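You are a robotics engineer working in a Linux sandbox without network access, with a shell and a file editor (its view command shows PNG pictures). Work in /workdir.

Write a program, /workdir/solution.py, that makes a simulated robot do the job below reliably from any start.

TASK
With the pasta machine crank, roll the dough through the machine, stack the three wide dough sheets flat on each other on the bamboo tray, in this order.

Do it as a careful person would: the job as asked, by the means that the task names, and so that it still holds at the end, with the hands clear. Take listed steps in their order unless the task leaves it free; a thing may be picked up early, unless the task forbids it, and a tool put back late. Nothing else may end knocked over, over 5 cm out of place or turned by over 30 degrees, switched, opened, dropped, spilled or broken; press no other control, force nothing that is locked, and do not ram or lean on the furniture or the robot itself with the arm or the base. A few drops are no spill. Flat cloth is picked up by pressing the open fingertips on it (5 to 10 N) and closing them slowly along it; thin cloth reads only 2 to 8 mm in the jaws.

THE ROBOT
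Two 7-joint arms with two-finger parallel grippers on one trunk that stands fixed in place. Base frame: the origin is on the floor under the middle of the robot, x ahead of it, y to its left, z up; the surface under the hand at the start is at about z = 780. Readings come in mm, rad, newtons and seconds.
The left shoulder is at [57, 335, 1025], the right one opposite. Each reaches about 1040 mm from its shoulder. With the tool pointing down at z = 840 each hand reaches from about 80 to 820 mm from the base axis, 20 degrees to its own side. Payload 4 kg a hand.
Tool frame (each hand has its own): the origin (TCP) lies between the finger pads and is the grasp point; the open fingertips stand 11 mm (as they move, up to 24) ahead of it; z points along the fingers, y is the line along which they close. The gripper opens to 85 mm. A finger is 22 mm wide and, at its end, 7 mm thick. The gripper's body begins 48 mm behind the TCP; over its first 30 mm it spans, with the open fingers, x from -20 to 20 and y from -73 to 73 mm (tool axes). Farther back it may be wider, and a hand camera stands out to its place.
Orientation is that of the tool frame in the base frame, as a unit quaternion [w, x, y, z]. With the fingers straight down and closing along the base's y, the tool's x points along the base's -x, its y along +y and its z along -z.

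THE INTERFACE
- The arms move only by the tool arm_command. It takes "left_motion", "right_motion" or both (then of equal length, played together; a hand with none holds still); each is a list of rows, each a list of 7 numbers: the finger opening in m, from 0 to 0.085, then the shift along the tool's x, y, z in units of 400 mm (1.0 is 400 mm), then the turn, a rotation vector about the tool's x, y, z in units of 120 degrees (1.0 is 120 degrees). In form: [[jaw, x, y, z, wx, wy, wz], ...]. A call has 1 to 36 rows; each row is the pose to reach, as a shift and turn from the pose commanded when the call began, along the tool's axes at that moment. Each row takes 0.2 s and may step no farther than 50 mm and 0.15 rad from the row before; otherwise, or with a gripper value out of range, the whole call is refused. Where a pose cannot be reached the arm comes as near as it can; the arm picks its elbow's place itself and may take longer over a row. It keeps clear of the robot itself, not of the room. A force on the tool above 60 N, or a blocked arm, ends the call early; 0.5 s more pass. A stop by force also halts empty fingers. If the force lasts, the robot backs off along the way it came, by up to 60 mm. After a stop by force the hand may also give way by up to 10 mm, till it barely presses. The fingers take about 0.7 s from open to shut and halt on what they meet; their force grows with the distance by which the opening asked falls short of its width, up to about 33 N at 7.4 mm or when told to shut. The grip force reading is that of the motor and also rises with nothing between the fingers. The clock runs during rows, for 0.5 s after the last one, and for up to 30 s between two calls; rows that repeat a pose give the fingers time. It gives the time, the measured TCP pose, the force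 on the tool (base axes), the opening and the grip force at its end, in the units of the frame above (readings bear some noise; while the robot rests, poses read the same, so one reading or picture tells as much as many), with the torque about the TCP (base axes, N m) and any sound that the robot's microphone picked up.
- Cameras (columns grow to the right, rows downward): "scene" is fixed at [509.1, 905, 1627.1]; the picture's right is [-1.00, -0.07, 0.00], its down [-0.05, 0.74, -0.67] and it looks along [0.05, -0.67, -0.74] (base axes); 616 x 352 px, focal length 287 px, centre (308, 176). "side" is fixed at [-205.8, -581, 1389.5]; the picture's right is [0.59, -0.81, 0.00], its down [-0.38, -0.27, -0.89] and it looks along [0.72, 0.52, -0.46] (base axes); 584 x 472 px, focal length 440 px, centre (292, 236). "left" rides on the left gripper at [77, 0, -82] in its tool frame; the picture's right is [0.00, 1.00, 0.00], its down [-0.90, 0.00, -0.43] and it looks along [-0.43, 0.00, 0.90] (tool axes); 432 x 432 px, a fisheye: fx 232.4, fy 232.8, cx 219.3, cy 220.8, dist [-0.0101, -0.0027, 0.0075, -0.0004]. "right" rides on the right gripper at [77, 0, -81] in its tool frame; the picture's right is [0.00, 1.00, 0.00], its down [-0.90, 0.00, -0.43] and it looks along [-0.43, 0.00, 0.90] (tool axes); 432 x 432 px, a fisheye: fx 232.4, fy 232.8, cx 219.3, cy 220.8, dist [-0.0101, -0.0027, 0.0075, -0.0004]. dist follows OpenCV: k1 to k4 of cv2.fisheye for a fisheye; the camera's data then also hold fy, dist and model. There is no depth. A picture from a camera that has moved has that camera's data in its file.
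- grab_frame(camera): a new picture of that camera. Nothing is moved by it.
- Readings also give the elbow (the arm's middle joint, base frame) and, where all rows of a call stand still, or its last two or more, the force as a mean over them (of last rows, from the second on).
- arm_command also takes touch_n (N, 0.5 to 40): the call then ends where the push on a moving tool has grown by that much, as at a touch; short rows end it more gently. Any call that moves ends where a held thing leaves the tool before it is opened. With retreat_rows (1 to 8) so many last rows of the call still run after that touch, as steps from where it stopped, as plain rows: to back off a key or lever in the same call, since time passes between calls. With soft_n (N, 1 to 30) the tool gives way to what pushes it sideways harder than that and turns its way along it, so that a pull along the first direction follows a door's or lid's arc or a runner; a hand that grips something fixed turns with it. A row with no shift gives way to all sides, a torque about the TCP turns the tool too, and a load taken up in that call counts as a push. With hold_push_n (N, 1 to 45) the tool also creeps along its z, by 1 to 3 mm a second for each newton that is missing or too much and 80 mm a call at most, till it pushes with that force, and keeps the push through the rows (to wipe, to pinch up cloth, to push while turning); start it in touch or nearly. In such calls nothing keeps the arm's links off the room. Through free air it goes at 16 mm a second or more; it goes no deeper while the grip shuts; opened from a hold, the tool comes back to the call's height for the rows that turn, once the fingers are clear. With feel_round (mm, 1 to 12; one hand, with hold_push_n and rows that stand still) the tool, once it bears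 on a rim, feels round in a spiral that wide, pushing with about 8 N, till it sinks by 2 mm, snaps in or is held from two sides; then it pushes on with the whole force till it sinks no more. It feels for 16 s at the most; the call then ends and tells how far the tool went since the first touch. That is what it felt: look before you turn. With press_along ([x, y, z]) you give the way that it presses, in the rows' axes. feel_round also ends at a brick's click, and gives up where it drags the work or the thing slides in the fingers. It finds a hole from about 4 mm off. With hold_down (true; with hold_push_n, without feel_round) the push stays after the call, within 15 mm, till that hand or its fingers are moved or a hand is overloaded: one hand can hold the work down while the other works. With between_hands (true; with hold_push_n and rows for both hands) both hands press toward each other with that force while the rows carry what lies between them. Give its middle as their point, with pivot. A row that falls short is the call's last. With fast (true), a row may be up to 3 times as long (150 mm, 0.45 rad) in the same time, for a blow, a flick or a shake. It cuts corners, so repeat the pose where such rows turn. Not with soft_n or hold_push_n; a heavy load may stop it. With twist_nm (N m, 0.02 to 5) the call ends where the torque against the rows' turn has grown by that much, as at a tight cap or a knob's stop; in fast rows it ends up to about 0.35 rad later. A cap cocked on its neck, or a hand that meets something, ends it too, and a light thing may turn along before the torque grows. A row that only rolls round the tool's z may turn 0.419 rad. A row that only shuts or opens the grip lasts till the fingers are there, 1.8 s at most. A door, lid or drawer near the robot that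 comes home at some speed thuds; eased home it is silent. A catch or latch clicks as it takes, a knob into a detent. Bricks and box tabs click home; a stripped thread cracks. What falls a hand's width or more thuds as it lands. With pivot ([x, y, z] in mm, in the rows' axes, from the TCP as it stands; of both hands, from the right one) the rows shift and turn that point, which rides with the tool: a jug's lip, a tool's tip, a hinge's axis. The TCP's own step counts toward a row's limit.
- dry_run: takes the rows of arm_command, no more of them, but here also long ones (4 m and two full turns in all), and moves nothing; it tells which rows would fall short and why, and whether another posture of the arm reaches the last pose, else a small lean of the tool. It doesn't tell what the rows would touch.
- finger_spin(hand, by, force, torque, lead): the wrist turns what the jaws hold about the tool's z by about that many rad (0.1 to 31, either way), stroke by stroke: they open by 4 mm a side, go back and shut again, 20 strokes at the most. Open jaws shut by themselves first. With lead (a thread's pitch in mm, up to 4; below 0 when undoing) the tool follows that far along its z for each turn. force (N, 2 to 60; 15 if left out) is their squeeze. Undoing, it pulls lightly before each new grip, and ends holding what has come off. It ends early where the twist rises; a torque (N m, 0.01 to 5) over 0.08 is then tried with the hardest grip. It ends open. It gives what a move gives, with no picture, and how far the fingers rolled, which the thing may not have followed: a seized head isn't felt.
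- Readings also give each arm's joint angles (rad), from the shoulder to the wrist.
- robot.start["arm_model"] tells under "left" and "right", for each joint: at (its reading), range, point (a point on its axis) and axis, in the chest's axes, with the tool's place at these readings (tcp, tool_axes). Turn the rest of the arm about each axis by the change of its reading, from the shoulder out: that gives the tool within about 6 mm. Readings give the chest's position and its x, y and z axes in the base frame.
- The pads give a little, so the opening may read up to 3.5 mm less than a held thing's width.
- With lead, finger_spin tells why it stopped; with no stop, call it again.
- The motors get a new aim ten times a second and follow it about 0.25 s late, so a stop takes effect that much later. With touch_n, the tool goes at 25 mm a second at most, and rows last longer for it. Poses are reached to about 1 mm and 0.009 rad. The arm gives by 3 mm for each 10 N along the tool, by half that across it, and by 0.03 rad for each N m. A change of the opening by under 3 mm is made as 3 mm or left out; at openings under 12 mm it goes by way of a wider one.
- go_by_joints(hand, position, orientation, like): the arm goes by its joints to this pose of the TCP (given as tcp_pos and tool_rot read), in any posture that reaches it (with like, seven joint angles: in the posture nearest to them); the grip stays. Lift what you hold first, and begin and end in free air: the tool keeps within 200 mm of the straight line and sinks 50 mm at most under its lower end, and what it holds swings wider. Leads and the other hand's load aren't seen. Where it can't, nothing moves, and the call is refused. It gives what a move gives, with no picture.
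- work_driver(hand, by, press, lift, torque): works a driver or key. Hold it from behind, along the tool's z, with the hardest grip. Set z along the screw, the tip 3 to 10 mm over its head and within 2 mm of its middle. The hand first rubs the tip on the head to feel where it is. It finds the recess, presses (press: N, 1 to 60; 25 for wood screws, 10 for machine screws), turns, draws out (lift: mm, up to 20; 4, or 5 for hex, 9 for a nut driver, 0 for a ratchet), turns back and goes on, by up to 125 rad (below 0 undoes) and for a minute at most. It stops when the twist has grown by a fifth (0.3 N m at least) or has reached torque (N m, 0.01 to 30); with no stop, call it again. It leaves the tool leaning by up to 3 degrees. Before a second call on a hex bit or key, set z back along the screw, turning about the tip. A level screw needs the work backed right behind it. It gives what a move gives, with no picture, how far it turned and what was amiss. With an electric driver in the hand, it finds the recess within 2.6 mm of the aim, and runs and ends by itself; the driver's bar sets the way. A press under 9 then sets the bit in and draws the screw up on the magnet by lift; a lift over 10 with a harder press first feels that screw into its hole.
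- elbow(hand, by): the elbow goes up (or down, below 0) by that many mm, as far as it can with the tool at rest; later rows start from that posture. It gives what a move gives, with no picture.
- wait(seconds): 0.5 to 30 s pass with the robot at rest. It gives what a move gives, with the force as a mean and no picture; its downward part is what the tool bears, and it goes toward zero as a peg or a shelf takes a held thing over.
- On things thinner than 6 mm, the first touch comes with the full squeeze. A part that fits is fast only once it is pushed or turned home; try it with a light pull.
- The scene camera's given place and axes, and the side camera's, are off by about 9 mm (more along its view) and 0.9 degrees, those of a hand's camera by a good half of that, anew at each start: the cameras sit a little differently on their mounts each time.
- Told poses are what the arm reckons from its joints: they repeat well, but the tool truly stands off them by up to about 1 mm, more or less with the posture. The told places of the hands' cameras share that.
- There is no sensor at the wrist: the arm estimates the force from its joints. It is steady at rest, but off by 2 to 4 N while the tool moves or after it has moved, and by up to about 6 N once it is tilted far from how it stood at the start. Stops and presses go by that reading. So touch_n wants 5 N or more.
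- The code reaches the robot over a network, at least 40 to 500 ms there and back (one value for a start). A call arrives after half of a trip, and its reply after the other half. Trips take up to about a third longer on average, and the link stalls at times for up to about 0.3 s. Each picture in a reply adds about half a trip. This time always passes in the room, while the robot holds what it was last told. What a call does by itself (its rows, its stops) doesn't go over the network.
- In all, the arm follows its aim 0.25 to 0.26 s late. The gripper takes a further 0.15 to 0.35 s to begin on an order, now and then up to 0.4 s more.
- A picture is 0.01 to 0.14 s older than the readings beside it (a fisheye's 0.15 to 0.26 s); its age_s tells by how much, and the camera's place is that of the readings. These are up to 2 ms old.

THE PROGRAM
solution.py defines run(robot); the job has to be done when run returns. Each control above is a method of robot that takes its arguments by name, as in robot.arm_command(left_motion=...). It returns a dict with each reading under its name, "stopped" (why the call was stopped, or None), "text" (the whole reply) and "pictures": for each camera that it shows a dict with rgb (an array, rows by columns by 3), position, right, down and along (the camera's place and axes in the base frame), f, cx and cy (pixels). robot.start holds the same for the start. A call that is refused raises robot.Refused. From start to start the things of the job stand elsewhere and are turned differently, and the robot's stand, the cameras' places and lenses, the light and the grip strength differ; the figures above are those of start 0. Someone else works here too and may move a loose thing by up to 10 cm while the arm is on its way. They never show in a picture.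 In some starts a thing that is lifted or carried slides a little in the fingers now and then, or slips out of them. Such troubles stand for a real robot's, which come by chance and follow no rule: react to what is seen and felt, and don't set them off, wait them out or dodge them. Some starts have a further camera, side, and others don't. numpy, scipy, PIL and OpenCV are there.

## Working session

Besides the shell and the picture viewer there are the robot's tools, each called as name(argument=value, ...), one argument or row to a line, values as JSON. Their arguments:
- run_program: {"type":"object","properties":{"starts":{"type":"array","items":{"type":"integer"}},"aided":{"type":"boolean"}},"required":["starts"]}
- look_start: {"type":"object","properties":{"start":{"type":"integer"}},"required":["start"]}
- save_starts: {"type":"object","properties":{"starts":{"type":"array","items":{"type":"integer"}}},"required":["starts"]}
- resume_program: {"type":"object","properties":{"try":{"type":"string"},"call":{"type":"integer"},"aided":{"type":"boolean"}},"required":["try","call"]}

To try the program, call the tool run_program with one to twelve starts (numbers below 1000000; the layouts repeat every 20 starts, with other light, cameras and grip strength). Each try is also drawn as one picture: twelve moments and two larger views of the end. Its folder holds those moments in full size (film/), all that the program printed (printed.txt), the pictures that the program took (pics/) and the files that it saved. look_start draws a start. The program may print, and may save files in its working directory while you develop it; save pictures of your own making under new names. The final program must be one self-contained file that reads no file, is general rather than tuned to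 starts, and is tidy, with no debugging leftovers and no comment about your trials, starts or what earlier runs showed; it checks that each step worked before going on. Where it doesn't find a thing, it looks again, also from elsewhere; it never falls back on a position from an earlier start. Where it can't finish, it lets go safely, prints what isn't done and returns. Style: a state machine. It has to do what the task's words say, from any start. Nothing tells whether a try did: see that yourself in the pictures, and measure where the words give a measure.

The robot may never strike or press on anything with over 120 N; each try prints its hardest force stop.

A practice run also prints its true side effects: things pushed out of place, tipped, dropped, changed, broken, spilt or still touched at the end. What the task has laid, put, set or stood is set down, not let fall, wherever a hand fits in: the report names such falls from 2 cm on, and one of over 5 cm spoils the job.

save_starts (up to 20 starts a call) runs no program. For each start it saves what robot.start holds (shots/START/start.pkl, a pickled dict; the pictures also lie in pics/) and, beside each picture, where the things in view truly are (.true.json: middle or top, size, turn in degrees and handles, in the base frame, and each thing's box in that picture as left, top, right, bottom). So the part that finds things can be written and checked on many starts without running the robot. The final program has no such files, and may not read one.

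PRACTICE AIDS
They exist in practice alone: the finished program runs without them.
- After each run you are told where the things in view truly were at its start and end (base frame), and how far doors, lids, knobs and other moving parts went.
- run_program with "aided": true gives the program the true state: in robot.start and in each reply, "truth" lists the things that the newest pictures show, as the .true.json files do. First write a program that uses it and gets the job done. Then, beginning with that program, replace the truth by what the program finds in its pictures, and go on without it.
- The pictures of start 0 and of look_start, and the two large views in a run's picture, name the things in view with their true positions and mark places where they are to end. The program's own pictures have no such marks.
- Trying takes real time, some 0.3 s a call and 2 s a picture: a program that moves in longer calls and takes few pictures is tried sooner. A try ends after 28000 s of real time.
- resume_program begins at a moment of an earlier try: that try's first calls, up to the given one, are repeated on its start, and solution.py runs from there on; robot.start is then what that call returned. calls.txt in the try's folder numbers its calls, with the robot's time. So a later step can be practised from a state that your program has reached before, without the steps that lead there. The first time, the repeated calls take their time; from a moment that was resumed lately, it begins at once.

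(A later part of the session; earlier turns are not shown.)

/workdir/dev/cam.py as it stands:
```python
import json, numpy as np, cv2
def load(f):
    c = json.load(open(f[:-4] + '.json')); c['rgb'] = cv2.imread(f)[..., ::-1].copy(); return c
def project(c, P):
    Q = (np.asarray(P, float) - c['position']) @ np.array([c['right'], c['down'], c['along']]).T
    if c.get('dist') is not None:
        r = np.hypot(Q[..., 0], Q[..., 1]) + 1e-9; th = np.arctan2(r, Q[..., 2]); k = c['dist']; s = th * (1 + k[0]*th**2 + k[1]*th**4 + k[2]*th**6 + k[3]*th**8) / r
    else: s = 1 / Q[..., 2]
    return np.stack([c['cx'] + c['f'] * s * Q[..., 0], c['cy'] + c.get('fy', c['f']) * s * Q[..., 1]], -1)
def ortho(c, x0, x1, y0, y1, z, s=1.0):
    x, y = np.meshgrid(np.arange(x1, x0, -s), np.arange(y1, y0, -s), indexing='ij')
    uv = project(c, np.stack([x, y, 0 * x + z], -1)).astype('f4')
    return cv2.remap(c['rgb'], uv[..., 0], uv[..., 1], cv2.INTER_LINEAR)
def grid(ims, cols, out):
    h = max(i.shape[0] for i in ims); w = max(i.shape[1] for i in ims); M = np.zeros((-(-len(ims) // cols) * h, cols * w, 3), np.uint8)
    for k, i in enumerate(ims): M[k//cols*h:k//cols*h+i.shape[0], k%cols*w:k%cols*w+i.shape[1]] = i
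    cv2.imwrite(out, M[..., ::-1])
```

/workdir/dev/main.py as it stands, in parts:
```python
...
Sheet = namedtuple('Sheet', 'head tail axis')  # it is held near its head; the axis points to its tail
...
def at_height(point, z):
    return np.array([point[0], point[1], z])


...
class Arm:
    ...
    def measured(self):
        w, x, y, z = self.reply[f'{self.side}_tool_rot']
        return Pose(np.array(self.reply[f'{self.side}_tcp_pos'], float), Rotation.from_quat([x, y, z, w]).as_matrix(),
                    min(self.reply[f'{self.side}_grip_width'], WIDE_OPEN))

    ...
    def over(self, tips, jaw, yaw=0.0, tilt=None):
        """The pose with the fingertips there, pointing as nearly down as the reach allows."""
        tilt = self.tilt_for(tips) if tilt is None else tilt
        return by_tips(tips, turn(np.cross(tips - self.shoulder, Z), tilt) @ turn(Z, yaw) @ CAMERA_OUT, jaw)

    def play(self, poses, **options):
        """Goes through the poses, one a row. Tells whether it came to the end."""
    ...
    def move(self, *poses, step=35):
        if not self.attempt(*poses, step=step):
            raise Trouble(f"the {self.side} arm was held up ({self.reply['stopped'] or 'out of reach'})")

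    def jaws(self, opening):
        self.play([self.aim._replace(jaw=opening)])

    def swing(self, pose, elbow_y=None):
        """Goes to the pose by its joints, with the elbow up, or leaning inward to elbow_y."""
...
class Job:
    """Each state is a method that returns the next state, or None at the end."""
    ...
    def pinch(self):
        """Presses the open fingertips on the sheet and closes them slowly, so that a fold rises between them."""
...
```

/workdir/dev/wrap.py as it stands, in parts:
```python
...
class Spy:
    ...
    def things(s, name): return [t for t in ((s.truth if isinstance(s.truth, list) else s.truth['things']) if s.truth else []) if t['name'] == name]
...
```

```bash
cd /workdir && cat dev/fin.py dev/seq.py dev/res2.py dev/wrap.py dev/skip.py dev/s.sh; python3 dev/fin.py 045; ls runs/045_start172 runs/045_start172/pics; cat runs/045_start172/printed.txt; cat runs/045_start175/printed.txt
```

```text
import sys,glob,json,numpy as np,cv2; sys.path.insert(0,'dev')
from cam import load,grid
# usage: fin.py 0NN -> last close left view of each run of the batch
ims=[]
for d in sorted(sum((glob.glob(f'runs/{a}*') for a in sys.argv[1:]),[])):
    F=[f[:-5]+'.png' for f in sorted(glob.glob(f'{d}/pics/*_left.json')) if json.load(open(f))['position'][2]<1030 and abs(json.load(open(f))['right'][2])<0.1]
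    im=load(F[-1])['rgb'][90:270,70:400].copy() if F else np.zeros((180,330,3),np.uint8)
    cv2.putText(im,d[5:],(3,12),0,0.45,(255,255,255),1); ims.append(im)
grid(ims,4,'/tmp/a.png')
import sys,glob,numpy as np,cv2; sys.path.insert(0,'dev')
from cam import load,grid
# usage: seq.py RUN first last [scale] [cols]
d=sys.argv[1]; a,b=int(sys.argv[2]),int(sys.argv[3]); sc=float(sys.argv[4]) if len(sys.argv)>4 else 0.6; cols=int(sys.argv[5]) if len(sys.argv)>5 else 6
ims=[]
for f in sorted(glob.glob(f'runs/{d}/pics/*.png')):
    n=f.split('/')[-1]
    if a<=int(n.split('_')[0])<=b and ('left' in n or 'right' in n):
        im=cv2.resize(load(f)['rgb'],None,fx=sc,fy=sc,interpolation=cv2.INTER_AREA); cv2.putText(im,n[:-4],(3,12),0,0.45,(255,255,255),1); ims.append(im)
grid(ims,cols,'/tmp/a.png')

# ---- dev: resume just after lay()
def resumed(robot, stacked, view):
    import json
    j = Job(robot); j.stacked = stacked; j.rolled = True; j.delivered = True
    j.way = unit(level(j.left.aim.axes[:, 0])); j.spot = np.zeros(3)
    j.spot = at_height(j.left.tips - j.on_stack(-20, 150, 210), TRAY_FLOOR)
    j.fold = np.array([760, -300, 780.]); j.right.aim = j.right.aim._replace(jaw=20)
    c = json.load(open(view + '.json')); c['rgb'] = cv2.imread(view + '.png')[..., ::-1].copy()
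    j.tray_view = {k: (np.array(v) if isinstance(v, list) else v) for k, v in c.items()}
    return j
def run(robot):
    t = robot.start['time']
    stacked, view = ((2, '041_start135/pics/174_left') if abs(t - 349.1) < 1 else (0, '041_start145/pics/159_left') if abs(t - 303.4) < 1 else (2, VIEW101))
    j = resumed(robot, stacked, '/workdir/runs/' + view)
    state = FIRST(j)
    while state and state.__name__ not in ('find_sheet', 'stand_clear'):
        print(state.__name__, end=' '); state = state()
    T = j.left.robot.grab_frame(camera='left').get('truth'); T = T if isinstance(T, list) else T['things']
    s = max((k for k in T if k['name'] == 'dough sheet' and k['centre'][1] > 100), key=lambda k: k['centre'][2])
    print('top', s['top_z'] - 790, ((np.array(s['corners']) - j.spot) @ np.array([j.way, np.cross(Z, j.way)]).T).astype(int).tolist(), j.faults)
    raise SystemExit('probe only')

# ---- dev logging
import time, traceback
np.set_printoptions(precision=1, suppress=True, linewidth=200)
class Spy:
    def __init__(s, robot): s._r = robot; s.truth = robot.start.get('truth'); s.t = robot.start['time']; s.n = 0
    def __getattr__(s, k):
        a = getattr(s._r, k)
        if k in ('start', 'Refused'): return a
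        def f(**kw):
            r = a(**kw); s.n += 1
            if r.get('truth'): s.truth = r['truth']
            s.t = r.get('time', s.t)
            if r.get('stopped') and 'touch_n' not in kw: print('<<', r['stopped'][11:17], r['stopped'].split(':')[-1][:32], end='>> ')
            
            return r
        return f
    def things(s, name): return [t for t in ((s.truth if isinstance(s.truth, list) else s.truth['things']) if s.truth else []) if t['name'] == name]
_jaws = Arm.jaws
def jaws(s, w):
    _jaws(s, w)
    if w < 8: print(f'[{w:.1f}]{s.measured.jaw}/{s.squeeze}', end=' ')
Arm.jaws = jaws
def _tap(name, fmt):
    f = globals()[name]
    def g(*a):
        r = f(*a); print(fmt(r), end=' '); return r
    globals()[name] = g
_tap('unchanged', lambda r: 'same' if r else 'MOVED'); _tap('lifted_area', lambda r: f'lifted{r}'); _tap('measure_stack', lambda r: f'stack{np.array(r).astype(int)}'); _tap('dough_piece_at', lambda r: f'piece{int(r)}')
def run(robot):
    robot = Spy(robot); j = Job(robot); T0 = time.time()
    if 'SETUP' in globals(): SETUP(j)
    def wrap(name):
        f = getattr(j, name)
        def g():
            r = f(); a = j.right
            if name == 'find_crank': print('hub', j.hub, 'spoke', j.spoke, 'yaw', round(yaw_of(j.machine[:, 1]), 1), 'cam', a.camera_offset)
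            if name == 'turn_crank': print('hub', j.hub, [c['now'] for c in robot.things('pasta machine crank')], f't{robot.t} wall{time.time()-T0:.0f}')
            if name == 'choose_spot':
                for t in robot.things('bamboo tray'): print('tray err', (j.tray.corner - t['centre'] - turn(Z, t['yaw'] + 90) @ [-210, -175, 0])[:2], end=' ')
                print('tilt', int(a.tilt_for(j.spot)))
            if name in ('pinch', 'lift', 'carry', 'lay'): print(f'{name} {a.measured.jaw}/{a.squeeze}' + f' #{robot.n}' * (name == 'lay'), end=' ')
            if name in ('withdraw', 'check_stack'):
                S = [k for k in robot.things('dough sheet') if k['centre'][1] > 100]
                if S:
                    s = max(S, key=lambda k: k['centre'][2]); print(f"{name[:3]} top{s['top_z']-790:.0f}", np.sort((np.array(s['corners']) - j.spot) @ j.way).astype(int), end=' ')
                if name == 'check_stack': print(f't{robot.t} wall{time.time()-T0:.0f}')
            return r
        setattr(j, name, g)
    for name in 'find_crank turn_crank choose_spot pinch lift carry lay withdraw check_stack'.split(): wrap(name)
    try: j.run()
    except Exception: tb = traceback.format_exc(); print(tb[-700:]); print(" " * 2500); print(tb[-80:])
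    else: print(' ' * 2500)

def SETUP(j):
    def skip(): j.rolled = True; return j.choose_spot
    j.turn_crank = skip
#!/bin/bash
# compact logs of a batch
for d in $(ls -d runs/$1_start* | sort -t t -k3 -n); do r=$(basename $d); echo -n "${r#*start}: "; grep -v "hub \[" $d/printed.txt | tr '\n' ' ' | tr -s ' ' | sed -E 's/piece0 piece1 //; s/ (same|lifted0)//g; s/pinch [0-9.\/]+/|/g; s/ lift [0-9.\/]+ carry/ c/g; s/ lay [0-9.\/]+//g; s/ t[0-9.]+ wall[0-9]+ \|/ |/g; s/stack\[ ?/[/g; s/The dough is rolled.*/OK/' | cut -c1-${2:-600}; echo; done | grep -v '^$'
runs/045_start172:
calls.txt
film
film.png
pics
printed.txt
solution.py

runs/045_start172/pics:
000_left.json
000_left.png
000_right.json
000_right.png
000_scene.json
000_scene.png
000_side.json
000_side.png
001_right.json
001_right.png
005_right.json
005_right.png
007_right.json
007_right.png
010_right.json
010_right.png
012_right.json
012_right.png
015_right.json
015_right.png
094_right.json
094_right.png
095_scene.json
095_scene.png
097_left.json
097_left.png
101_right.json
101_right.png
103_right.json
103_right.png
110_left.json
110_left.png
112_left.json
112_left.png
123_left.json
123_left.png
130_left.json
130_left.png
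133_right.json
133_right.png
135_right.json
135_right.png
141_left.json
141_left.png
144_left.json
144_left.png
165_left.json
165_left.png
175_left.json
175_left.png
185_left.json
185_left.png
Not done: the left arm was held up (stopped in row 9 (right hand): the force on the tool passed its limit at 93 N (the readings are from after the stop); the commanded pose is now the measured one); only 1 of 3 sheets are stacked
Sheet 2 clung to the fingers; its held end may be creased.
Not done: a sheet clings to the fingers; only 0 of 3 sheets are stacked
Sheet 1 clung to the fingers; its held end may be creased.
```

View /tmp/a.png

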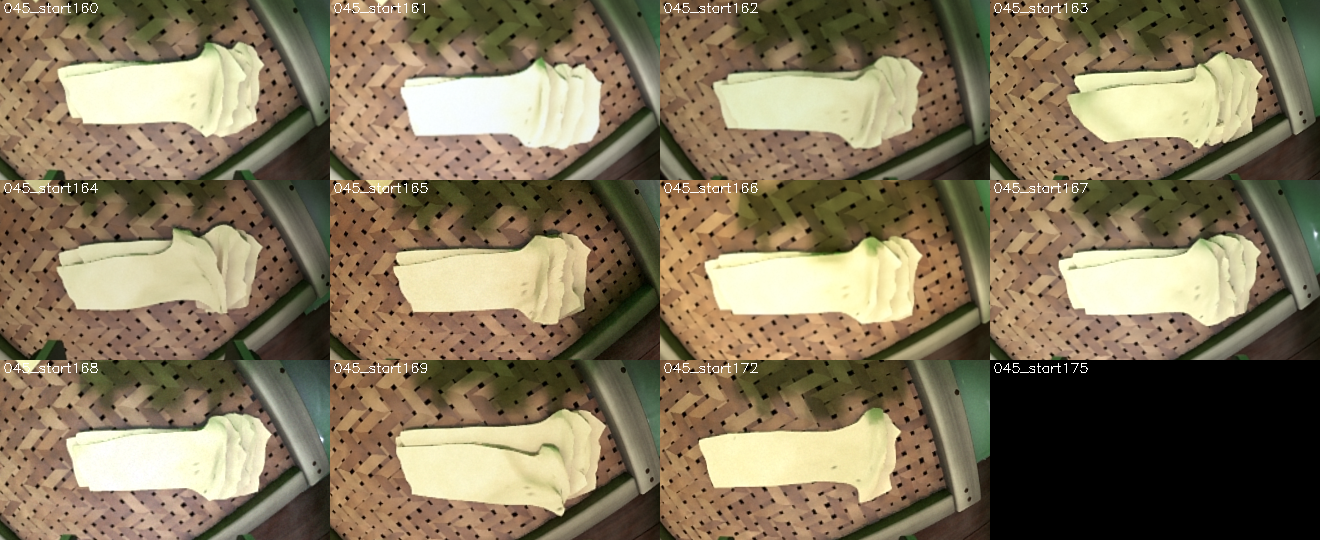

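```bash
cd /workdir && sed -n 133,200p runs/045_start172/calls.txt | cut -c1-200; echo; sed -n 100,200p runs/045_start175/calls.txt | cut -c1-160; python3 dev/seq.py 045_start172 141 200 0.8 5; cp /tmp/a.png /tmp/b.png; python3 dev/seq.py 045_start175 108 200 0.7 6
```

```text
133 292.3 s arm_command
134 292.4 s grab_frame
135 296.5 s arm_command
136 299.2 s arm_command
137 300.6 s arm_command
138 302.7 s arm_command
139 303.6 s arm_command
140 305.8 s arm_command
141 308.1 s arm_command
142 311.0 s arm_command
143 311.1 s grab_frame
144 314.9 s arm_command
145 317.6 s arm_command
146 319.1 s arm_command
147 321.2 s arm_command
148 322.0 s arm_command
149 324.2 s arm_command
150 326.5 s arm_command
151 330.0 s arm_command
152 330.1 s grab_frame
153 334.7 s arm_command
154 337.4 s arm_command
155 338.8 s arm_command
156 341.1 s arm_command
157 342.6 s arm_command
158 345.4 s arm_command
159 351.0 s arm_command
160 355.0 s arm_command
161 356.2 s arm_command
162 358.2 s arm_command

100 221.3 s arm_command
101 222.8 s arm_command
102 224.4 s arm_command
103 225.7 s arm_command
104 225.9 s grab_frame
105 227.8 s arm_command
106 228.0 s grab_frame
107 229.7 s arm_command
108 229.9 s grab_frame
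109 232.1 s arm_command
110 232.3 s grab_frame
111 234.2 s arm_command
112 234.4 s grab_frame
113 236.3 s arm_command
114 236.5 s grab_frame
115 238.3 s arm_command
116 238.5 s grab_frame
117 240.8 s arm_command
118 241.1 s grab_frame
119 243.0 s arm_command
120 243.2 s grab_frame
121 244.9 s arm_command
122 246.0 s arm_command
123 247.7 s arm_command
124 251.5 s arm_command
125 252.6 s arm_command
126 252.8 s grab_frame
127 254.0 s arm_command
128 254.2 s grab_frame
129 256.3 s arm_command
130 258.2 s arm_command
131 259.5 s arm_command
132 260.8 s arm_command
133 262.3 s arm_command
134 265.2 s arm_command
135 271.5 s arm_command
136 275.5 s arm_command
137 277.0 s arm_command
138 279.6 s arm_command
139 279.9 s grab_frame
140 283.4 s arm_command
141 286.3 s arm_command
142 287.8 s arm_command
143 290.3 s arm_command
144 291.2 s arm_command
145 293.9 s arm_command
146 296.4 s arm_command
147 299.3 s arm_command
148 299.5 s grab_frame
149 303.1 s arm_command
150 306.0 s arm_command
151 307.5 s arm_command
152 310.0 s arm_command
153 310.9 s arm_command
154 313.5 s arm_command
155 316.0 s arm_command
156 318.7 s arm_command
157 318.9 s grab_frame
158 322.6 s arm_command
159 325.4 s arm_command
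160 326.9 s arm_command
161 329.4 s arm_command
162 330.3 s arm_command
163 332.9 s arm_command
164 335.3 s arm_command
165 338.1 s arm_command
166 338.3 s grab_frame
167 339.7 s arm_command
168 342.3 s arm_command
169 343.2 s arm_command
170 345.2 s arm_command
```

View /tmp/b.png

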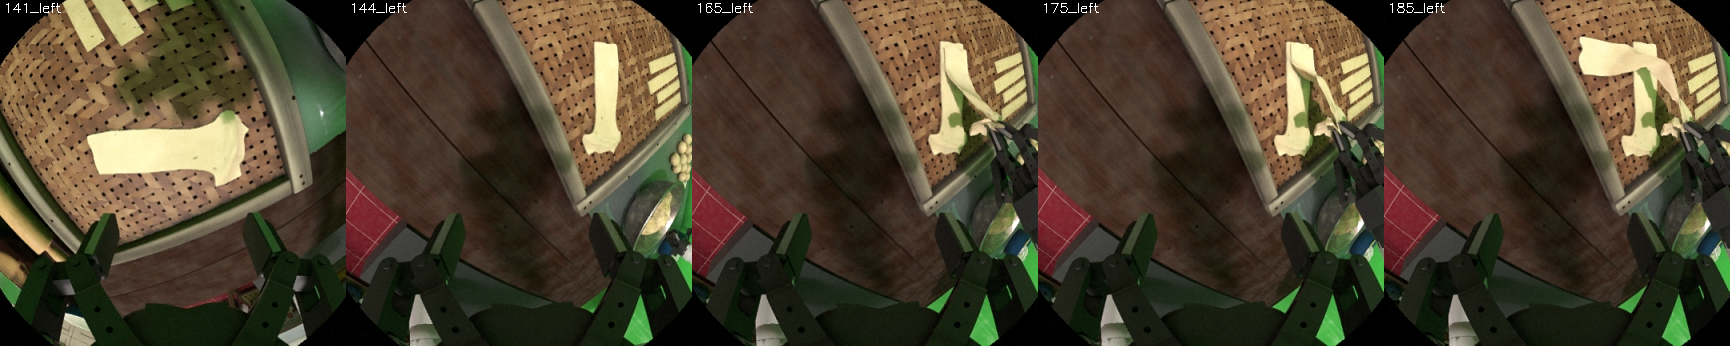

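View /tmp/a.png

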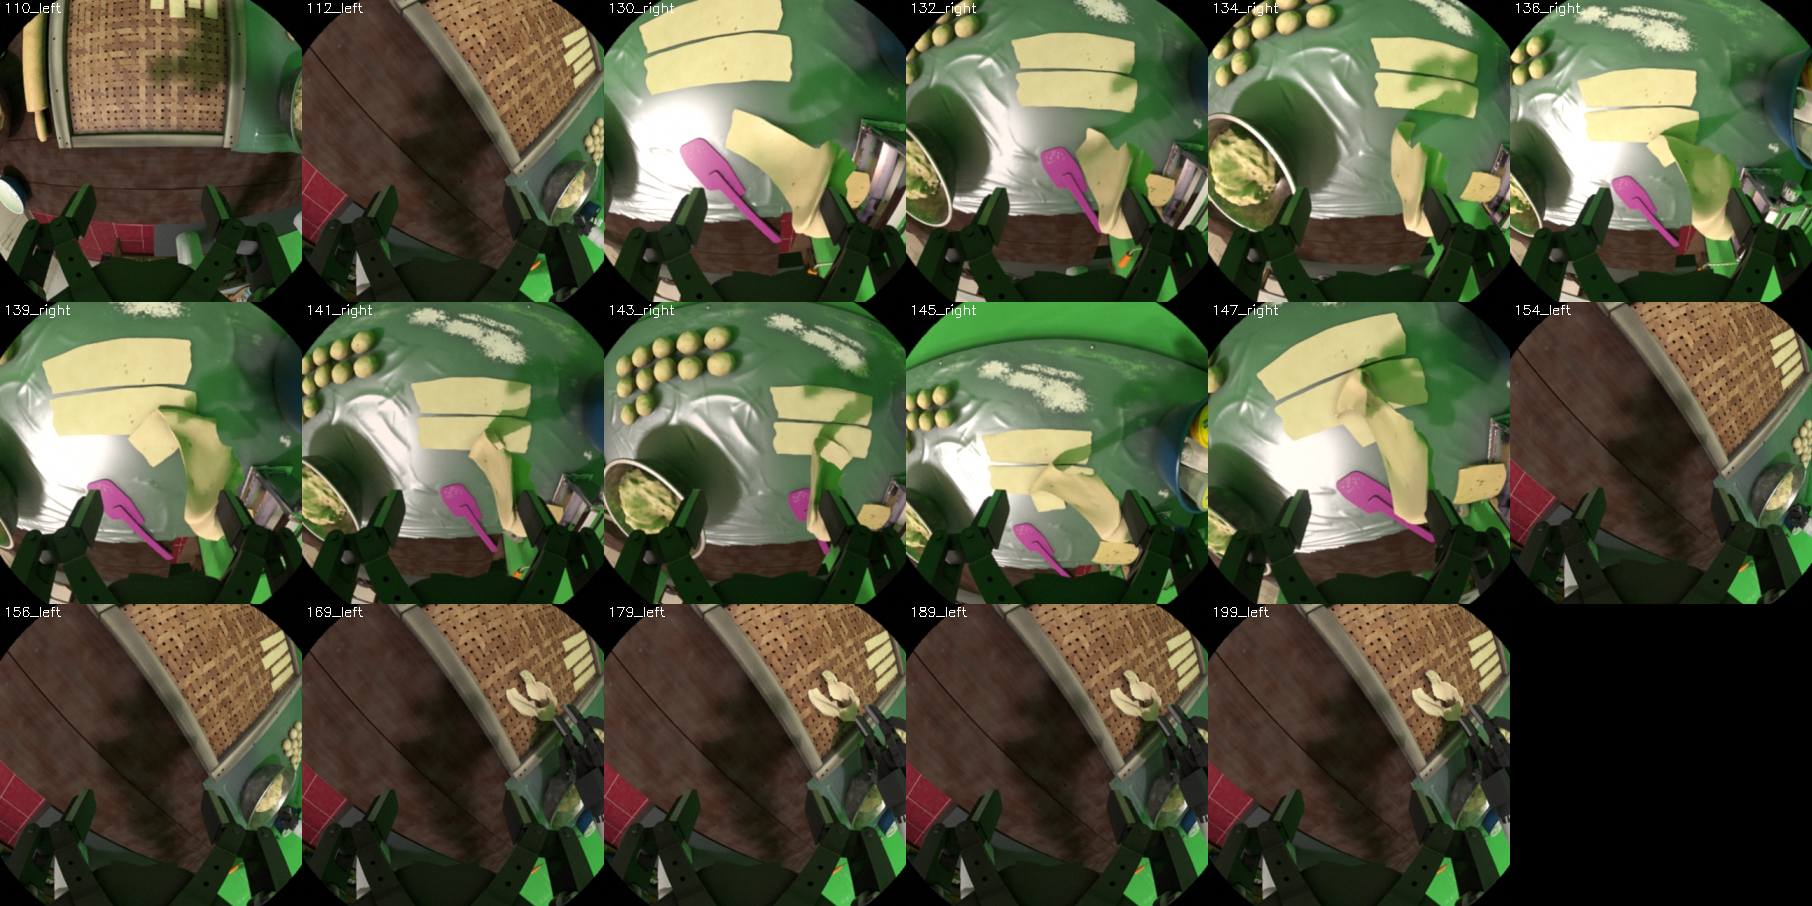

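```bash
cd /workdir && for b in 037 038 041; do bash dev/s.sh $b 700; done | sed -E 's/tray err \[[^]]*\] //; s/(wit|che) top[0-9]+ \[[^]]*\]//g' | cut -c1-420
```

```text
100: tilt 23 | [5.8]4.8/3.6 c 4.1/1.1 #95 [209 58] | [5.8]4.1/4.1 c 3.1/2.0 #122 [212 59] | [5.8]3.7/3.6 c 3.1/2.1 #149 [212 67] t369.3 wall1363 OK
101: tilt 16 | [5.8]5.1/0.1 [5.0]4.8/1.7 c 4.5/0.5 #97 [219 56] | [5.8]6.1/1.2 [5.0]4.8/0.4 [4.3]4.5/0.4 [3.7]2.6/7.5 c 3.2/1.1 #130 [220 58] | [5.8]1.6/21.5 c 3.2/2.1 #157 lifted739 lifted489 [224 68] t389.5 wall1775 OK
102: tilt 20 | [5.8]4.5/2.9 c 4.0/1.0 #95 [212 58] | [5.8]4.0/3.7 c 3.2/2.0 #122 [212 62] | [5.8]3.5/2.7 c 3.2/1.2 #149 [211 71] t352.0 wall1216 OK
103: tilt 31 | [5.8]6.4/2.4 [5.0]4.5/0.1 [4.3]5.1/0.0 [3.7]3.2/0.3 [3.7]3.2/2.4 c 3.2/1.8 #103 [184 61] | [5.8]6.1/1.8 [5.0]4.5/2.4 c 4.0/1.0 #132 [187 66] | [5.8]6.1/0.1 [5.0]5.6/1.3 [4.3]3.5/0.0 [3.7]3.5/2.0 c 3.5/1.3 #165 lifted49 [185 72] t369.8 wall1327 OK
104: tilt 23 | [5.8]5.2/2.5 c 4.4/0.4 #95 [210 59] | [5.8]4.8/2.5 c 4.4/1.0 #122 [208 62] | [5.8]4.0/2.9 c 3.6/1.4 #149 [208 67] t356.9 wall1245 OK
105: tilt 6 | [5.8]4.0/3.7 c 3.3/1.4 #95 [195 60] | [5.8]4.4/2.2 c 3.5/1.2 #122 [200 63] | [5.8]3.3/2.9 c 2.9/1.5 #149 [200 64] t360.7 wall1269 OK
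106: tilt 18 | [5.8]4.8/0.1 [5.0]1.7/16.1 c 2.5/1.6 #97 [207 57] | [5.8]4.5/2.8 c 3.9/1.9 #124 [211 60] | [5.8]3.6/3.9 c 2.8/2.8 #151 [212 70] t359.5 wall1229 OK
107: tilt 23 | [5.8]3.5/4.6 c 2.9/2.7 #95 [196 59] | [5.8]3.5/4.0 c 2.9/2.7 #122 [198 58] | [5.8]4.0/3.4 c 3.5/1.6 #149 [197 63] t378.5 wall1382 OK
108: tilt 25 | [5.8]4.1/2.8 c 3.6/1.8 #95 [198 61] | [5.8]4.1/3.3 c 3.1/1.9 #122 [202 59] | [5.8]1.9/16.3 c 1.9/5.9 #149 [201 68] t342.9 wall1297 OK
109: tilt 29 | [5.8]6.0/2.1 [5.0]3.9/4.0 c 3.1/2.7 #97 [186 63] | [5.8]4.4/2.1 c 3.9/0.8 #124 [199 69] | [5.8]4.4/2.4 c 3.6/0.8 #151 [198 67] t344.3 wall1366 OK
110: tilt 25 | [5.8]4.7/0.6 [5.0]3.9/2.1 c 3.9/0.4 #97 [190 59] | [5.8]5.7/1.3 [5.0]3.9/0.7 [4.3]4.4/0.3 [3.7]3.6/2.6 c 3.1/1.2 #130 [196 60] | [5.8]4.7/0.2 [5.0]3.9/1.4 c 3.9/1.4 #159 lifted36 [199 65] t357.5 wall1299 OK
111: tilt 22 | [5.8]4.8/2.4 c 4.4/0.9 #95 [215 61] | [5.8]5.2/2.6 c 4.4/0.8 #122 [219 65] | [5.8]4.4/2.8 c 4.1/1.1 #149 lifted17 [221 68] t343.3 wall1177 OK
112: OK
113: OK
114: OK
115: OK
116: OK
117: OK
118: OK
119: OK
120: OK
121: OK
122: OK
123: OK
130: OK
131: OK
132: OK
133: OK
134: OK
135: OK
136: OK
137: OK
138: OK
139: OK
145: OK
149: OK
```

```bash
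cd /workdir && cat dev/e21.py | head -120; nproc; ls runs/045_start175/film | head -20
```

```text
def run(robot):
    try: run_(robot)
    except Exception: print(traceback.format_exc()[-600:])
    print(' ' * 2500)
def run_(robot):
    robot = Spy(robot); j = Job(robot); a = j.right; Arm.jaws = _jaws; T0 = time.time()
    n = int(robot.start['left_tcp_pos'][1])
    xs = sorted(t['centre'][0] for t in robot.things('dough sheet')); a.swing(a.over(np.array([600, -330, 1000.]), 85))
    wg = lambda: f'{a.measured.jaw}/{a.squeeze}'
    def still(w): w = round(max(w, 2.4), 1); a.play([a.aim._replace(jaw=w)] * 4); print(f's{w}:{wg()}', end=' ')
    for sgn in (1, -1):
        for i in range(3):
            S = lambda: min(robot.things('dough sheet'), key=lambda t: abs(t['centre'][0] - xs[i]))
            c = np.array(S()['corners']); c = c[np.argsort(sgn * c[:, 1])]; ax = sgn * Y
            head = at_height(c[:2].mean(0) - 5 * ax, 780); j.sheet = Sheet(head, head + 190 * ax, ax); j.fold = None
            globals()['yaw_of'] = lambda d: 0.0
            j.pinch(); v = n % 3; n += 1; print(f'\nV{v} {wg()}', end=' ')
            if v == 0 and a.squeeze > 1: still(a.measured.jaw - 0.5)
            else:
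                for gap in (5.8, 5.0, 4.5, 4.1, 3.7):
                    a.jaws(gap + 6.5); a.jaws(gap); print(f'[{gap}]{wg()}', end=' ')
                    if a.squeeze > 1.7: break
                still(a.measured.jaw - (0.9 if v == 2 else 0.4))
            peel = [(j.fold + k * ax + z * Z, 0, 18) for k, z in PEEL]
            ok = a.glide(0, peel); print('|', wg(), end=' ')
            for k in range(2):
                p = a.aim; ok = ok and a.play([p._replace(tcp=p.tcp + d * (Z + ax)) for d in (15, 25, 25, 25, 15, 0)]); print(wg(), end=' ')
                if not ok or S()['top_z'] < 840: ok = False; print('LOST', end=' '); break
            a.glide(0, peel[2:0:-1] + ([(j.fold + 9 * Z, 0, 18)] if ok else []))
            if ok and sgn < 0:
                for k in range(2):
                    if a.squeeze < 5: still(a.aim.jaw - 0.7)
            a.jaws(24); a.move(a.over(j.fold + 55 * Z, 24), step=12)
            if S()['top_z'] > 822: print('STUCK'); return
            if time.time() - T0 > 1100: return
2
00_0s.png
01_32s.png
02_58s.png
03_78s.png
04_98s.png
05_116s.png
06_148s.png
07_170s.png
08_210s.png
09_248s.png
10_306s.png
11_345s.png
```

```bash
cd /workdir && python3 -c "
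import cv2,numpy as np
ims=[cv2.resize(cv2.imread(f'runs/045_start175/pics/{n}_right.png')[200:400,240:400],None,fx=2.5,fy=2.5,interpolation=cv2.INTER_CUBIC) for n in (130,134,141,145)]
im=np.hstack(ims); im=(255*(im/255.)**0.6).astype(np.uint8); cv2.imwrite('/tmp/a.png',im)"; sed -n 84,104p runs/045_start175/calls.txt | tr '\n' ';'; echo; sed -n 112,143p runs/045_start172/calls.txt | tr '\n' ';'
```

```text
84 198.1 s arm_command;85 199.2 s arm_command;86 199.5 s grab_frame;87 202.1 s arm_command;88 202.3 s grab_frame;89 203.7 s arm_command;90 205.1 s arm_command;91 206.2 s arm_command;92 208.1 s arm_command;93 209.6 s arm_command;94 210.9 s arm_command;95 212.2 s arm_command;96 213.8 s arm_command;97 216.7 s arm_command;98 217.6 s arm_command;99 218.6 s arm_command;100 221.3 s arm_command;101 222.8 s arm_command;102 224.4 s arm_command;103 225.7 s arm_command;104 225.9 s grab_frame;
112 247.1 s arm_command;113 247.2 s grab_frame;114 250.7 s arm_command;115 250.8 s grab_frame;116 252.5 s arm_command;117 254.2 s arm_command;118 256.1 s arm_command;119 257.4 s arm_command;120 263.0 s arm_command;121 264.0 s arm_command;122 265.3 s arm_command;123 267.2 s arm_command;124 268.4 s arm_command;125 269.9 s arm_command;126 271.3 s arm_command;127 274.1 s arm_command;128 275.0 s arm_command;129 275.8 s arm_command;130 282.8 s arm_command;131 287.1 s arm_command;132 289.1 s arm_command;133 292.3 s arm_command;134 292.4 s grab_frame;135 296.5 s arm_command;136 299.2 s arm_command;137 300.6 s arm_command;138 302.7 s arm_command;139 303.6 s arm_command;140 305.8 s arm_command;141 308.1 s arm_command;142 311.0 s arm_command;143 311.1 s grab_frame;
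```

View /tmp/a.png

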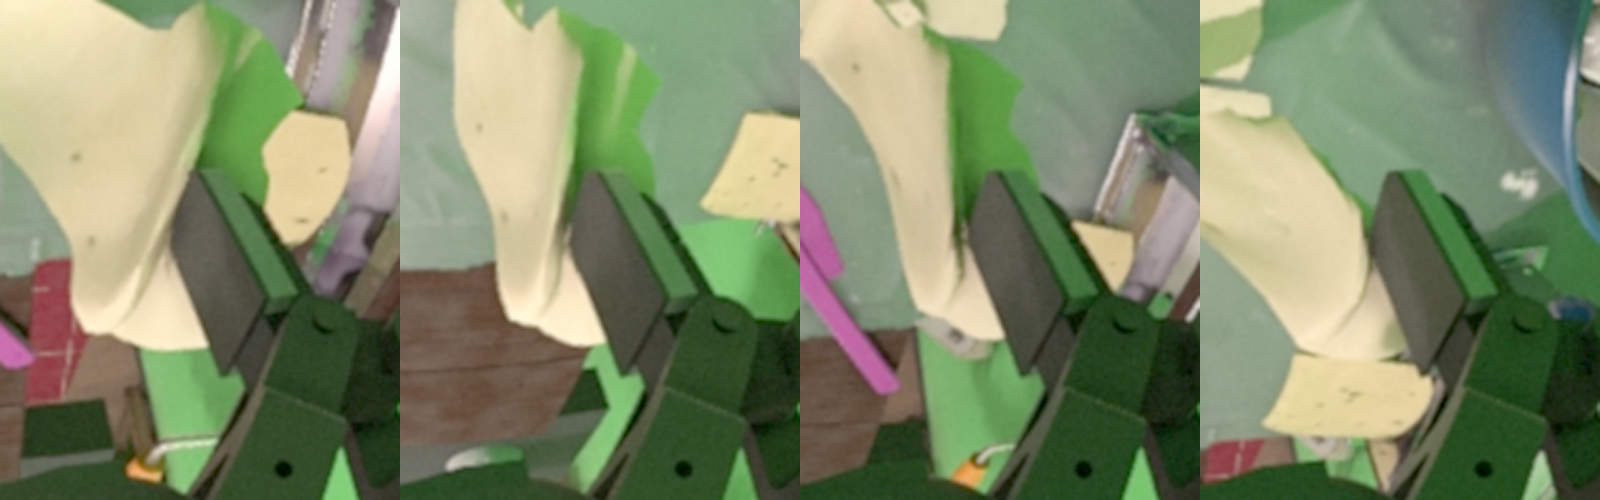

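```bash
cd /workdir && cat > dev/closings.py <<'E'
import re,glob,sys,numpy as np,collections
D=collections.defaultdict(list)
for f in sorted(glob.glob('runs/*/printed.txt')):
    n=int(f[5:8])
    if n<int(sys.argv[1]): continue
    for a,w,g in re.findall(r'\[(\d\.\d)\](\d+\.\d)/(\d+\.\d)',open(f).read()): D[float(a)].append((float(w),float(g),n))
for a in sorted(D,reverse=True):
    v=np.array(D[a]); 
    if len(v)<5: continue
    hard=v[:,1]>9; t=np.sort((v[:,0]-v[:,1]/4.5)[~hard])
    print(a,'n',len(v),'hard',hard.sum(),[tuple(x) for x in v[hard].tolist()],'\n   eff',' '.join(f'{x:.1f}' for x in t))
E
python3 dev/closings.py 20; for r in runs/021_*; do tr -s ' \n' < $r/printed.txt | cut -c1-900 | head -12; done
```

```text
6.6 n 6 hard 1 [(2.4, 9.2, 25.0)] 
   eff 2.8 3.7 3.9 6.5 6.8
6.0 n 23 hard 0 [] 
   eff 2.6 2.9 3.0 3.4 3.5 3.7 3.7 3.9 4.3 4.4 4.6 5.1 5.1 5.3 5.4 5.4 5.5 5.6 5.7 5.8 6.1 6.3 6.4
5.8 n 121 hard 3 [(2.6, 9.8, 29.0), (1.6, 21.5, 37.0), (1.9, 16.3, 37.0)] 
   eff 2.2 2.2 2.4 2.5 2.5 2.6 2.6 2.6 2.6 2.6 2.7 2.7 2.7 2.8 2.8 2.8 2.8 2.9 2.9 2.9 2.9 2.9 2.9 2.9 2.9 3.0 3.1 3.1 3.2 3.2 3.2 3.2 3.2 3.3 3.3 3.3 3.3 3.4 3.4 3.4 3.4 3.4 3.5 3.5 3.5 3.5 3.6 3.7 3.7 3.7 3.7 3.7 3.7 3.7 3.7 3.8 3.8 3.8 3.9 3.9 3.9 3.9 3.9 3.9 3.9 3.9 4.0 4.0 4.0 4.2 4.2 4.2 4.3 4.3 4.3 4.4 4.5 4.6 4.6 4.6 4.6 4.6 4.6 4.7 4.7 4.8 4.8 4.8 4.9 4.9 5.0 5.0 5.0 5.0 5.1 5.1 5.2 5.2 5.2 5.2 5.3 5.3 5.3 5.4 5.4 5.4 5.5 5.7 5.7 5.7 5.7 5.8 5.9 5.9 6.0 6.1 6.8 6.9
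5.6 n 6 hard 0 [] 
   eff 1.9 2.8 2.9 3.1 4.7 5.5
5.2 n 26 hard 1 [(2.0, 19.1, 24.0)] 
   eff 1.6 1.7 1.8 1.9 1.9 2.1 2.2 2.2 2.4 2.5 2.5 2.5 2.6 2.7 2.8 3.1 3.7 4.1 4.1 4.1 4.4 4.7 4.7 4.8 5.5
5.1 n 15 hard 0 [] 
   eff 3.4 3.5 3.9 4.1 4.2 4.7 4.8 4.9 5.0 5.0 5.1 5.1 5.1 5.1 6.0
5.0 n 25 hard 2 [(1.5, 16.2, 29.0), (1.7, 16.1, 37.0)] 
   eff 2.4 2.9 3.0 3.4 3.4 3.5 3.5 3.6 3.6 3.7 3.9 4.0 4.3 4.4 4.5 4.7 4.8 4.9 5.3 5.3 5.3 5.9 6.0
4.6 n 29 hard 0 [] 
   eff 0.8 1.2 1.6 1.7 1.8 1.8 1.9 2.1 2.2 2.6 2.7 3.2 3.4 3.4 3.6 3.6 3.7 3.8 3.9 4.0 4.2 4.2 4.3 4.5 4.7 4.8 4.9 5.1 5.6
4.5 n 7 hard 0 [] 
   eff 2.0 2.1 2.5 4.0 4.4 4.4 4.8
3.7 n 5 hard 0 [] 
   eff 0.9 2.7 3.0 3.1 3.1
3.6 n 27 hard 3 [(2.0, 23.8, 26.0), (1.6, 15.9, 26.0), (2.2, 9.2, 26.0)] 
   eff 0.5 0.7 0.9 1.2 1.2 1.2 1.2 1.4 1.5 1.5 1.5 1.9 2.4 2.4 2.5 2.5 2.9 3.0 3.3 3.6 3.6 3.6 4.4 4.7
2.8 n 14 hard 5 [(1.9, 11.0, 25.0), (2.4, 9.7, 25.0), (2.3, 10.1, 25.0), (1.5, 22.2, 26.0), (2.9, 10.8, 26.0)] 
   eff 0.6 2.0 2.1 2.4 2.4 2.5 2.7 2.9 3.0
2.4 n 15 hard 1 [(1.3, 24.3, 32.0)] 
   eff -0.3 1.2 1.4 1.4 1.4 1.4 2.1 2.1 2.3 2.4 2.8 3.1 3.2 3.2
0.0 n 9 hard 2 [(0.9, 37.2, 36.0), (0.4, 43.8, 36.0)] 
   eff 1.2 1.7 2.0 2.1 2.2 2.8 3.0
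dz 0
[16 1.5s] 16.3/0.1 [5.5 1.4s] 4.8/0.1 4.8/0.0 4.8/0.1 
[16 1.3s] 15.9/0.1 [3.8 1.4s] 3.7/0.0 3.7/0.1 3.7/0.0 
[16 1.3s] 15.5/0.1 [3.0 1.4s] 3.7/0.1 3.7/0.0 3.7/0.1 
[16 1.4s] 16.3/0.0 [2.5 1.4s] 3.0/0.0 3.0/0.1 3.0/0.1 
[12 1.3s] 11.8/0.0 [5.5 1.4s] 5.9/0.1 5.9/0.2 5.9/0.2 
[12 1.2s] 11.8/0.1 [3.8 1.3s] 4.1/0.0 4.1/0.0 4.1/0.1 
[12 1.5s] 11.8/0.0 [3.0 1.5s] 1.9/0.0 1.9/0.1 1.9/0.0 
[12 1.7s] 11.8/0.0 [2.5 1.2s] 2.2/0.1 2.2/0.1 2.2/0.1 
[9 1.3s] 8.9/0.1 [5.5 1.5s] 5.5/0.1 5.5/0.1 5.5/0.0 
[9 1.5s] 9.6/0.1 [3.8 1.3s] 3.3/0.0 3.3/0.1 3.3/0.1 
[9 1.4s] 8.5/0.1 [3.0 1.7s] 2.2/0.1 2.2/0.1 2.2/0.0 
dz 0
[16 1.8s] 15.6/0.0 [5.5 1.3s] 5.1/0.1 5.1/0.1 5.1/0.1 
[16 1.3s] 16.5/0.1 [3.8 1.3s] 4.8/0.1 4.8/0.0 4.8/0.0 
[16 1.3s] 15.6/0.1 [3.0 1.3s] 3.6/0.0 3.6/0.1 3.6/0.0 
[16 1.3s] 15.6/0.1 [2.5 1.3s] 3.3/0.1 3.3/0.0 3.3/0.0 
[12 1.3s] 12.3/0.1 [5.5 1.4s] 4.8/0.0 4.8/0.0 4.8/0.0 
[12 1.3s] 11.7/0.1 [3.8 1.3s] 3.3/0.0 3.3/0.0 3.3/0.1 
[12 1.3s] 12.3/0.0 [3.0 1.4s] 2.7/0.0 2.7/0.0 2.7/0.0 
[12 1.1s] 11.7/0.1 [2.5 1.3s] 1.5/0.1 1.5/0.0 1.5/0.0 
[9 1.3s] 8.7/0.0 [5.5 1.7s] 6.0/0.0 6.0/0.1 6.0/0.1 
[9 1.5s] 8.1/0.1 [3.8 2.0s] 4.5/0.1 4.5/0.1 4.5/0.2 
[9 1.1s] 9.3/0.1 [3.0 1.3s] 2.4/0.1 2.4/0.1 2.4/0.0 
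```

```bash
cd /workdir && cat > dev/ncl.py <<'E'
import glob,sys,numpy as np
for b in sys.argv[1:]:
  for d in sorted(glob.glob(f'runs/{b}_*')):
    L=[l.split() for l in open(d+'/calls.txt') if l[0].isdigit()]
    T=np.array([float(l[1]) for l in L]); K=[l[3] for l in L]; dt=np.diff(np.r_[0,T])
    G=[i for i,k in enumerate(K) if k=='grab_frame']; out=[]
    for a,b2,c in zip(G,G[1:],G[2:]+[len(K)]):
        if b2-a==2 and c-b2>6 and a>75 and dt[b2+1]<2.3 and dt[b2+2]<2.6 and dt[b2+3]<2.3 and (dt[b2+1:c]>5.5).any() or (b2-a==2 and c-b2>12 and a>75):
            out.append(f'#{L[b2][0]}:'+' '.join(f'{x*10:.0f}' for x in dt[b2+1:c-5]))
    print(d[5:],' | '.join(out))
E
python3 dev/ncl.py 037 038 041 045
```

```text
037_start100 #88:19 13 15
037_start101 #88:12 21 12 11 14 | #117:10 12 11 21 11 22 12 16 19 | #150:17 16 21
037_start102 #88:12 12 15 | #115:13 12 15 | #142:11 16 14
037_start103 #88:11 14 11 16 12 22 10 19 13 12 14 | #123:18 10 12 11 14 | #152:11 17 12 13 12 21 11 12 14
037_start104 #88:11 13 14 | #115:17 11 14 | #142:14 11 14
037_start105 #88:11 13 15 | #115:14 13 14 | #142:12 12 15
037_start106 #88:16 19 12 16 18 | #117:17 12 15 | #144:13 13 14
037_start107 #88:14 14 16 | #115:18 14 17 | #142:15 14 17
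037_start108 #88:11 12 14 | #115:13 12 13 | #142:10 15 18
037_start109 #88:16 12 12 12 14 | #117:17 11 14 | #144:17 12 14
037_start110 #88:16 19 13 12 14 | #117:17 12 12 19 12 12 12 12 14 | #150:15 19 10 10 14
037_start111 #88:15 11 14 | #142:15 11 14
038_start112 #88:17 19 13 15 14 15 15 | #119:16 22 18 20 28 12 19 14 19 17 12 | #142:12 13 16 | #169:18 13 16
038_start113 #181:13 10 14 | #208:15 12 10 14 15 | #237:17 12 15
038_start114 #88:18 17 12 18 12 13 14 | #119:16 17 15 | #146:15 13 15 12 12 15
038_start115 #88:13 14 15 | #115:18 19 16 | #142:13 11 15
038_start116 #88:11 12 14 | #115:16 12 13 | #142:15 11 14
038_start117 #94:13 17 13 12 14 | #125:11 12 12 18 12 15 14 | #156:15 13 10 12 14
038_start118 #88:18 16 14 | #115:17 12 14 | #142:15 14 14
038_start119 #88:16 12 14 | #115:10 17 10 12 15 | #144:13 10 14 12 12 14
038_start120 #88:16 12 14 | #115:10 14 15 | #142:12 12 14
038_start121 #88:12 12 14 | #115:12 12 14 | #142:11 11 14
038_start122 #88:13 12 15 | #115:13 20 23 12 12 13 13 12 12 15 | #137:9 18 12 13 13 19 15 17 | #157:9 17 19 15 12 11 17 11 12 14 | #191:13 14 15
038_start123 #88:17 16 15 16 16 | #117:19 17 17 | #144:18 15 17
041_start130 #88:12 13 15 18 13 13 15 | #119:16 19 13 13 11 13 15 | #150:14 18 14 13 13 13 15
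041_start131 #88:15 12 10 12 15 | #117:17 15 14 | #144:15 12 14
041_start132 #88:16 15 17 | #115:21 20 17 | #142:21 15 17
041_start133 #88:16 11 14 | #115:14 16 12 12 13
041_start134 #88:22 15 14 13 18 | #117:22 16 18 | #144:16 15 18
041_start135 #88:16 12 16 | #115:19 14 16 | #142:15 14 15
041_start136 #88:17 12 14 | #115:17 12 14 | #142:17 12 14
041_start137 #105:8 11 14 | #132:14 12 13 | #159:16 12 11 12 14
041_start138 #88:19 14 15 | #115:20 15 15 | #142:17 13 21 12
041_start139 #88:9 14 13 15 11 17 13 | #119:16 12 11 12 11 17 12 11 13 | #152:11 12 13 12 11 12 15 12 13 28
041_start145 #88:18 19 28 18 16 15 18 15 20 | #126:13 21 18 | #171:20 15 18 | #198:20 15 18
041_start149 #88:15 19 20 | #115:17 20 12 12 10 17 24 | #146:13 15 12 15 22
045_start160 #88:15 19 10 21 13 18 16 15 14 | #121:17 20 12 12 12 14 14 | #152:17 24 10 57 10 21 16
045_start161 #99:17 25 15 20 16 15 18 | #136:19 16 17 | #165:20 21 15 16 17
045_start162 #116:17 12 14
045_start163 #88:21 15 18 | #115:20 21 16 16 25 | #144:20 19 18
045_start164 #88:14 16 17 | #115:20 21 20 | #142:20 14 15 14 14 27 14 28 | #162:12 14 16
045_start165 #88:12 12 14 | #115:12 17 14 | #142:12 17 14
045_start166 #88:12 16 11 12 13 | #117:16 12 11 15 13 28 | #147:12 11 12 11 14
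045_start167 #88:14 13 14 | #115:17 13 15 | #142:16 17 20
045_start168 #88:16 13 15 | #115:18 13 15
045_start169 #88:15 19 14 18 | #120:13 14 13 19 16 14 16 | #151:20 15 14 14 16 14 11 20 10 14 15
045_start172 #88:17 12 15 | #115:17 17 19 13 56 10 13 19 12 15 14 28 9
045_start175 #88:14 14 11 19 15 13 13 16 29 9 | #128:21 19 13 13 15
```

```bash
cd /workdir && cat > dev/e23.py <<'E'

def run(robot):
    try: run_(robot)
    except Exception: print(traceback.format_exc()[-600:])
    print(' ' * 2500)
def run_(robot):
    robot = Spy(robot); j = Job(robot); a = j.right; Arm.jaws = _jaws; T0 = time.time()
    xs = sorted(t['centre'][0] for t in robot.things('dough sheet')); a.swing(a.over(np.array([600, -330, 1000.]), 85))
    d = robot.dry_run(right_motion=[[0.085, 0, 0, 0, 0, 0, 0]]); print(list(d.keys()), d.get('text'))
    dry = 'right_grip_width' in d
    def sample():
        return robot.dry_run(right_motion=[[a.aim.jaw / 1000, 0, 0, 0, 0, 0, 0]]) if dry else robot.grab_frame(camera='scene')
    def trace(gap, dur=2.2):
        t0 = robot.t; s = 1 if trace.n % 2 else -1; trace.n += 1
        a.play([a.aim._replace(jaw=gap, tcp=a.aim.tcp + s * 0.6 * X)]); r = a.reply; print(f'\n[{gap}]', end=' '); last = None
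        if trace.n < 3: print(r['text'][:300])
        while True:
            cur = (r['right_grip_width'], r['right_grasp_force'])
            if last is None or abs(cur[0] - last[0]) > 0.2 or abs(cur[1] - last[1]) > 0.6: print(f"{r['time']-t0:.1f}:{cur[0]}/{cur[1]}", end=' '); last = cur
            if r['time'] - t0 > dur: break
            r = sample()
    trace.n = 0
    for i, gap in enumerate((5.8, 4.6, 6.5)):
        S = lambda: min(robot.things('dough sheet'), key=lambda t: abs(t['centre'][0] - xs[i]))
        c = np.array(S()['corners']); c = c[np.argsort(c[:, 1])]
        head = at_height(c[:2].mean(0) - 5 * Y, 780); j.sheet = Sheet(head, head + 190 * Y, Y); j.fold = head + 58 * Y
        j.pinch(); print(f'\npinch {a.measured.jaw}/{a.squeeze}', end=' ')
        for g in (gap, gap - 1.5):
            a.jaws(12.5); trace(g)
        a.jaws(24); a.move(a.over(j.fold + 55 * Z, 24), step=12)
        if S()['top_z'] > 822: print('STUCK'); return
E
cat dev/main.py dev/wrap.py dev/e23.py > solution.py
```

```text
(no output)
```

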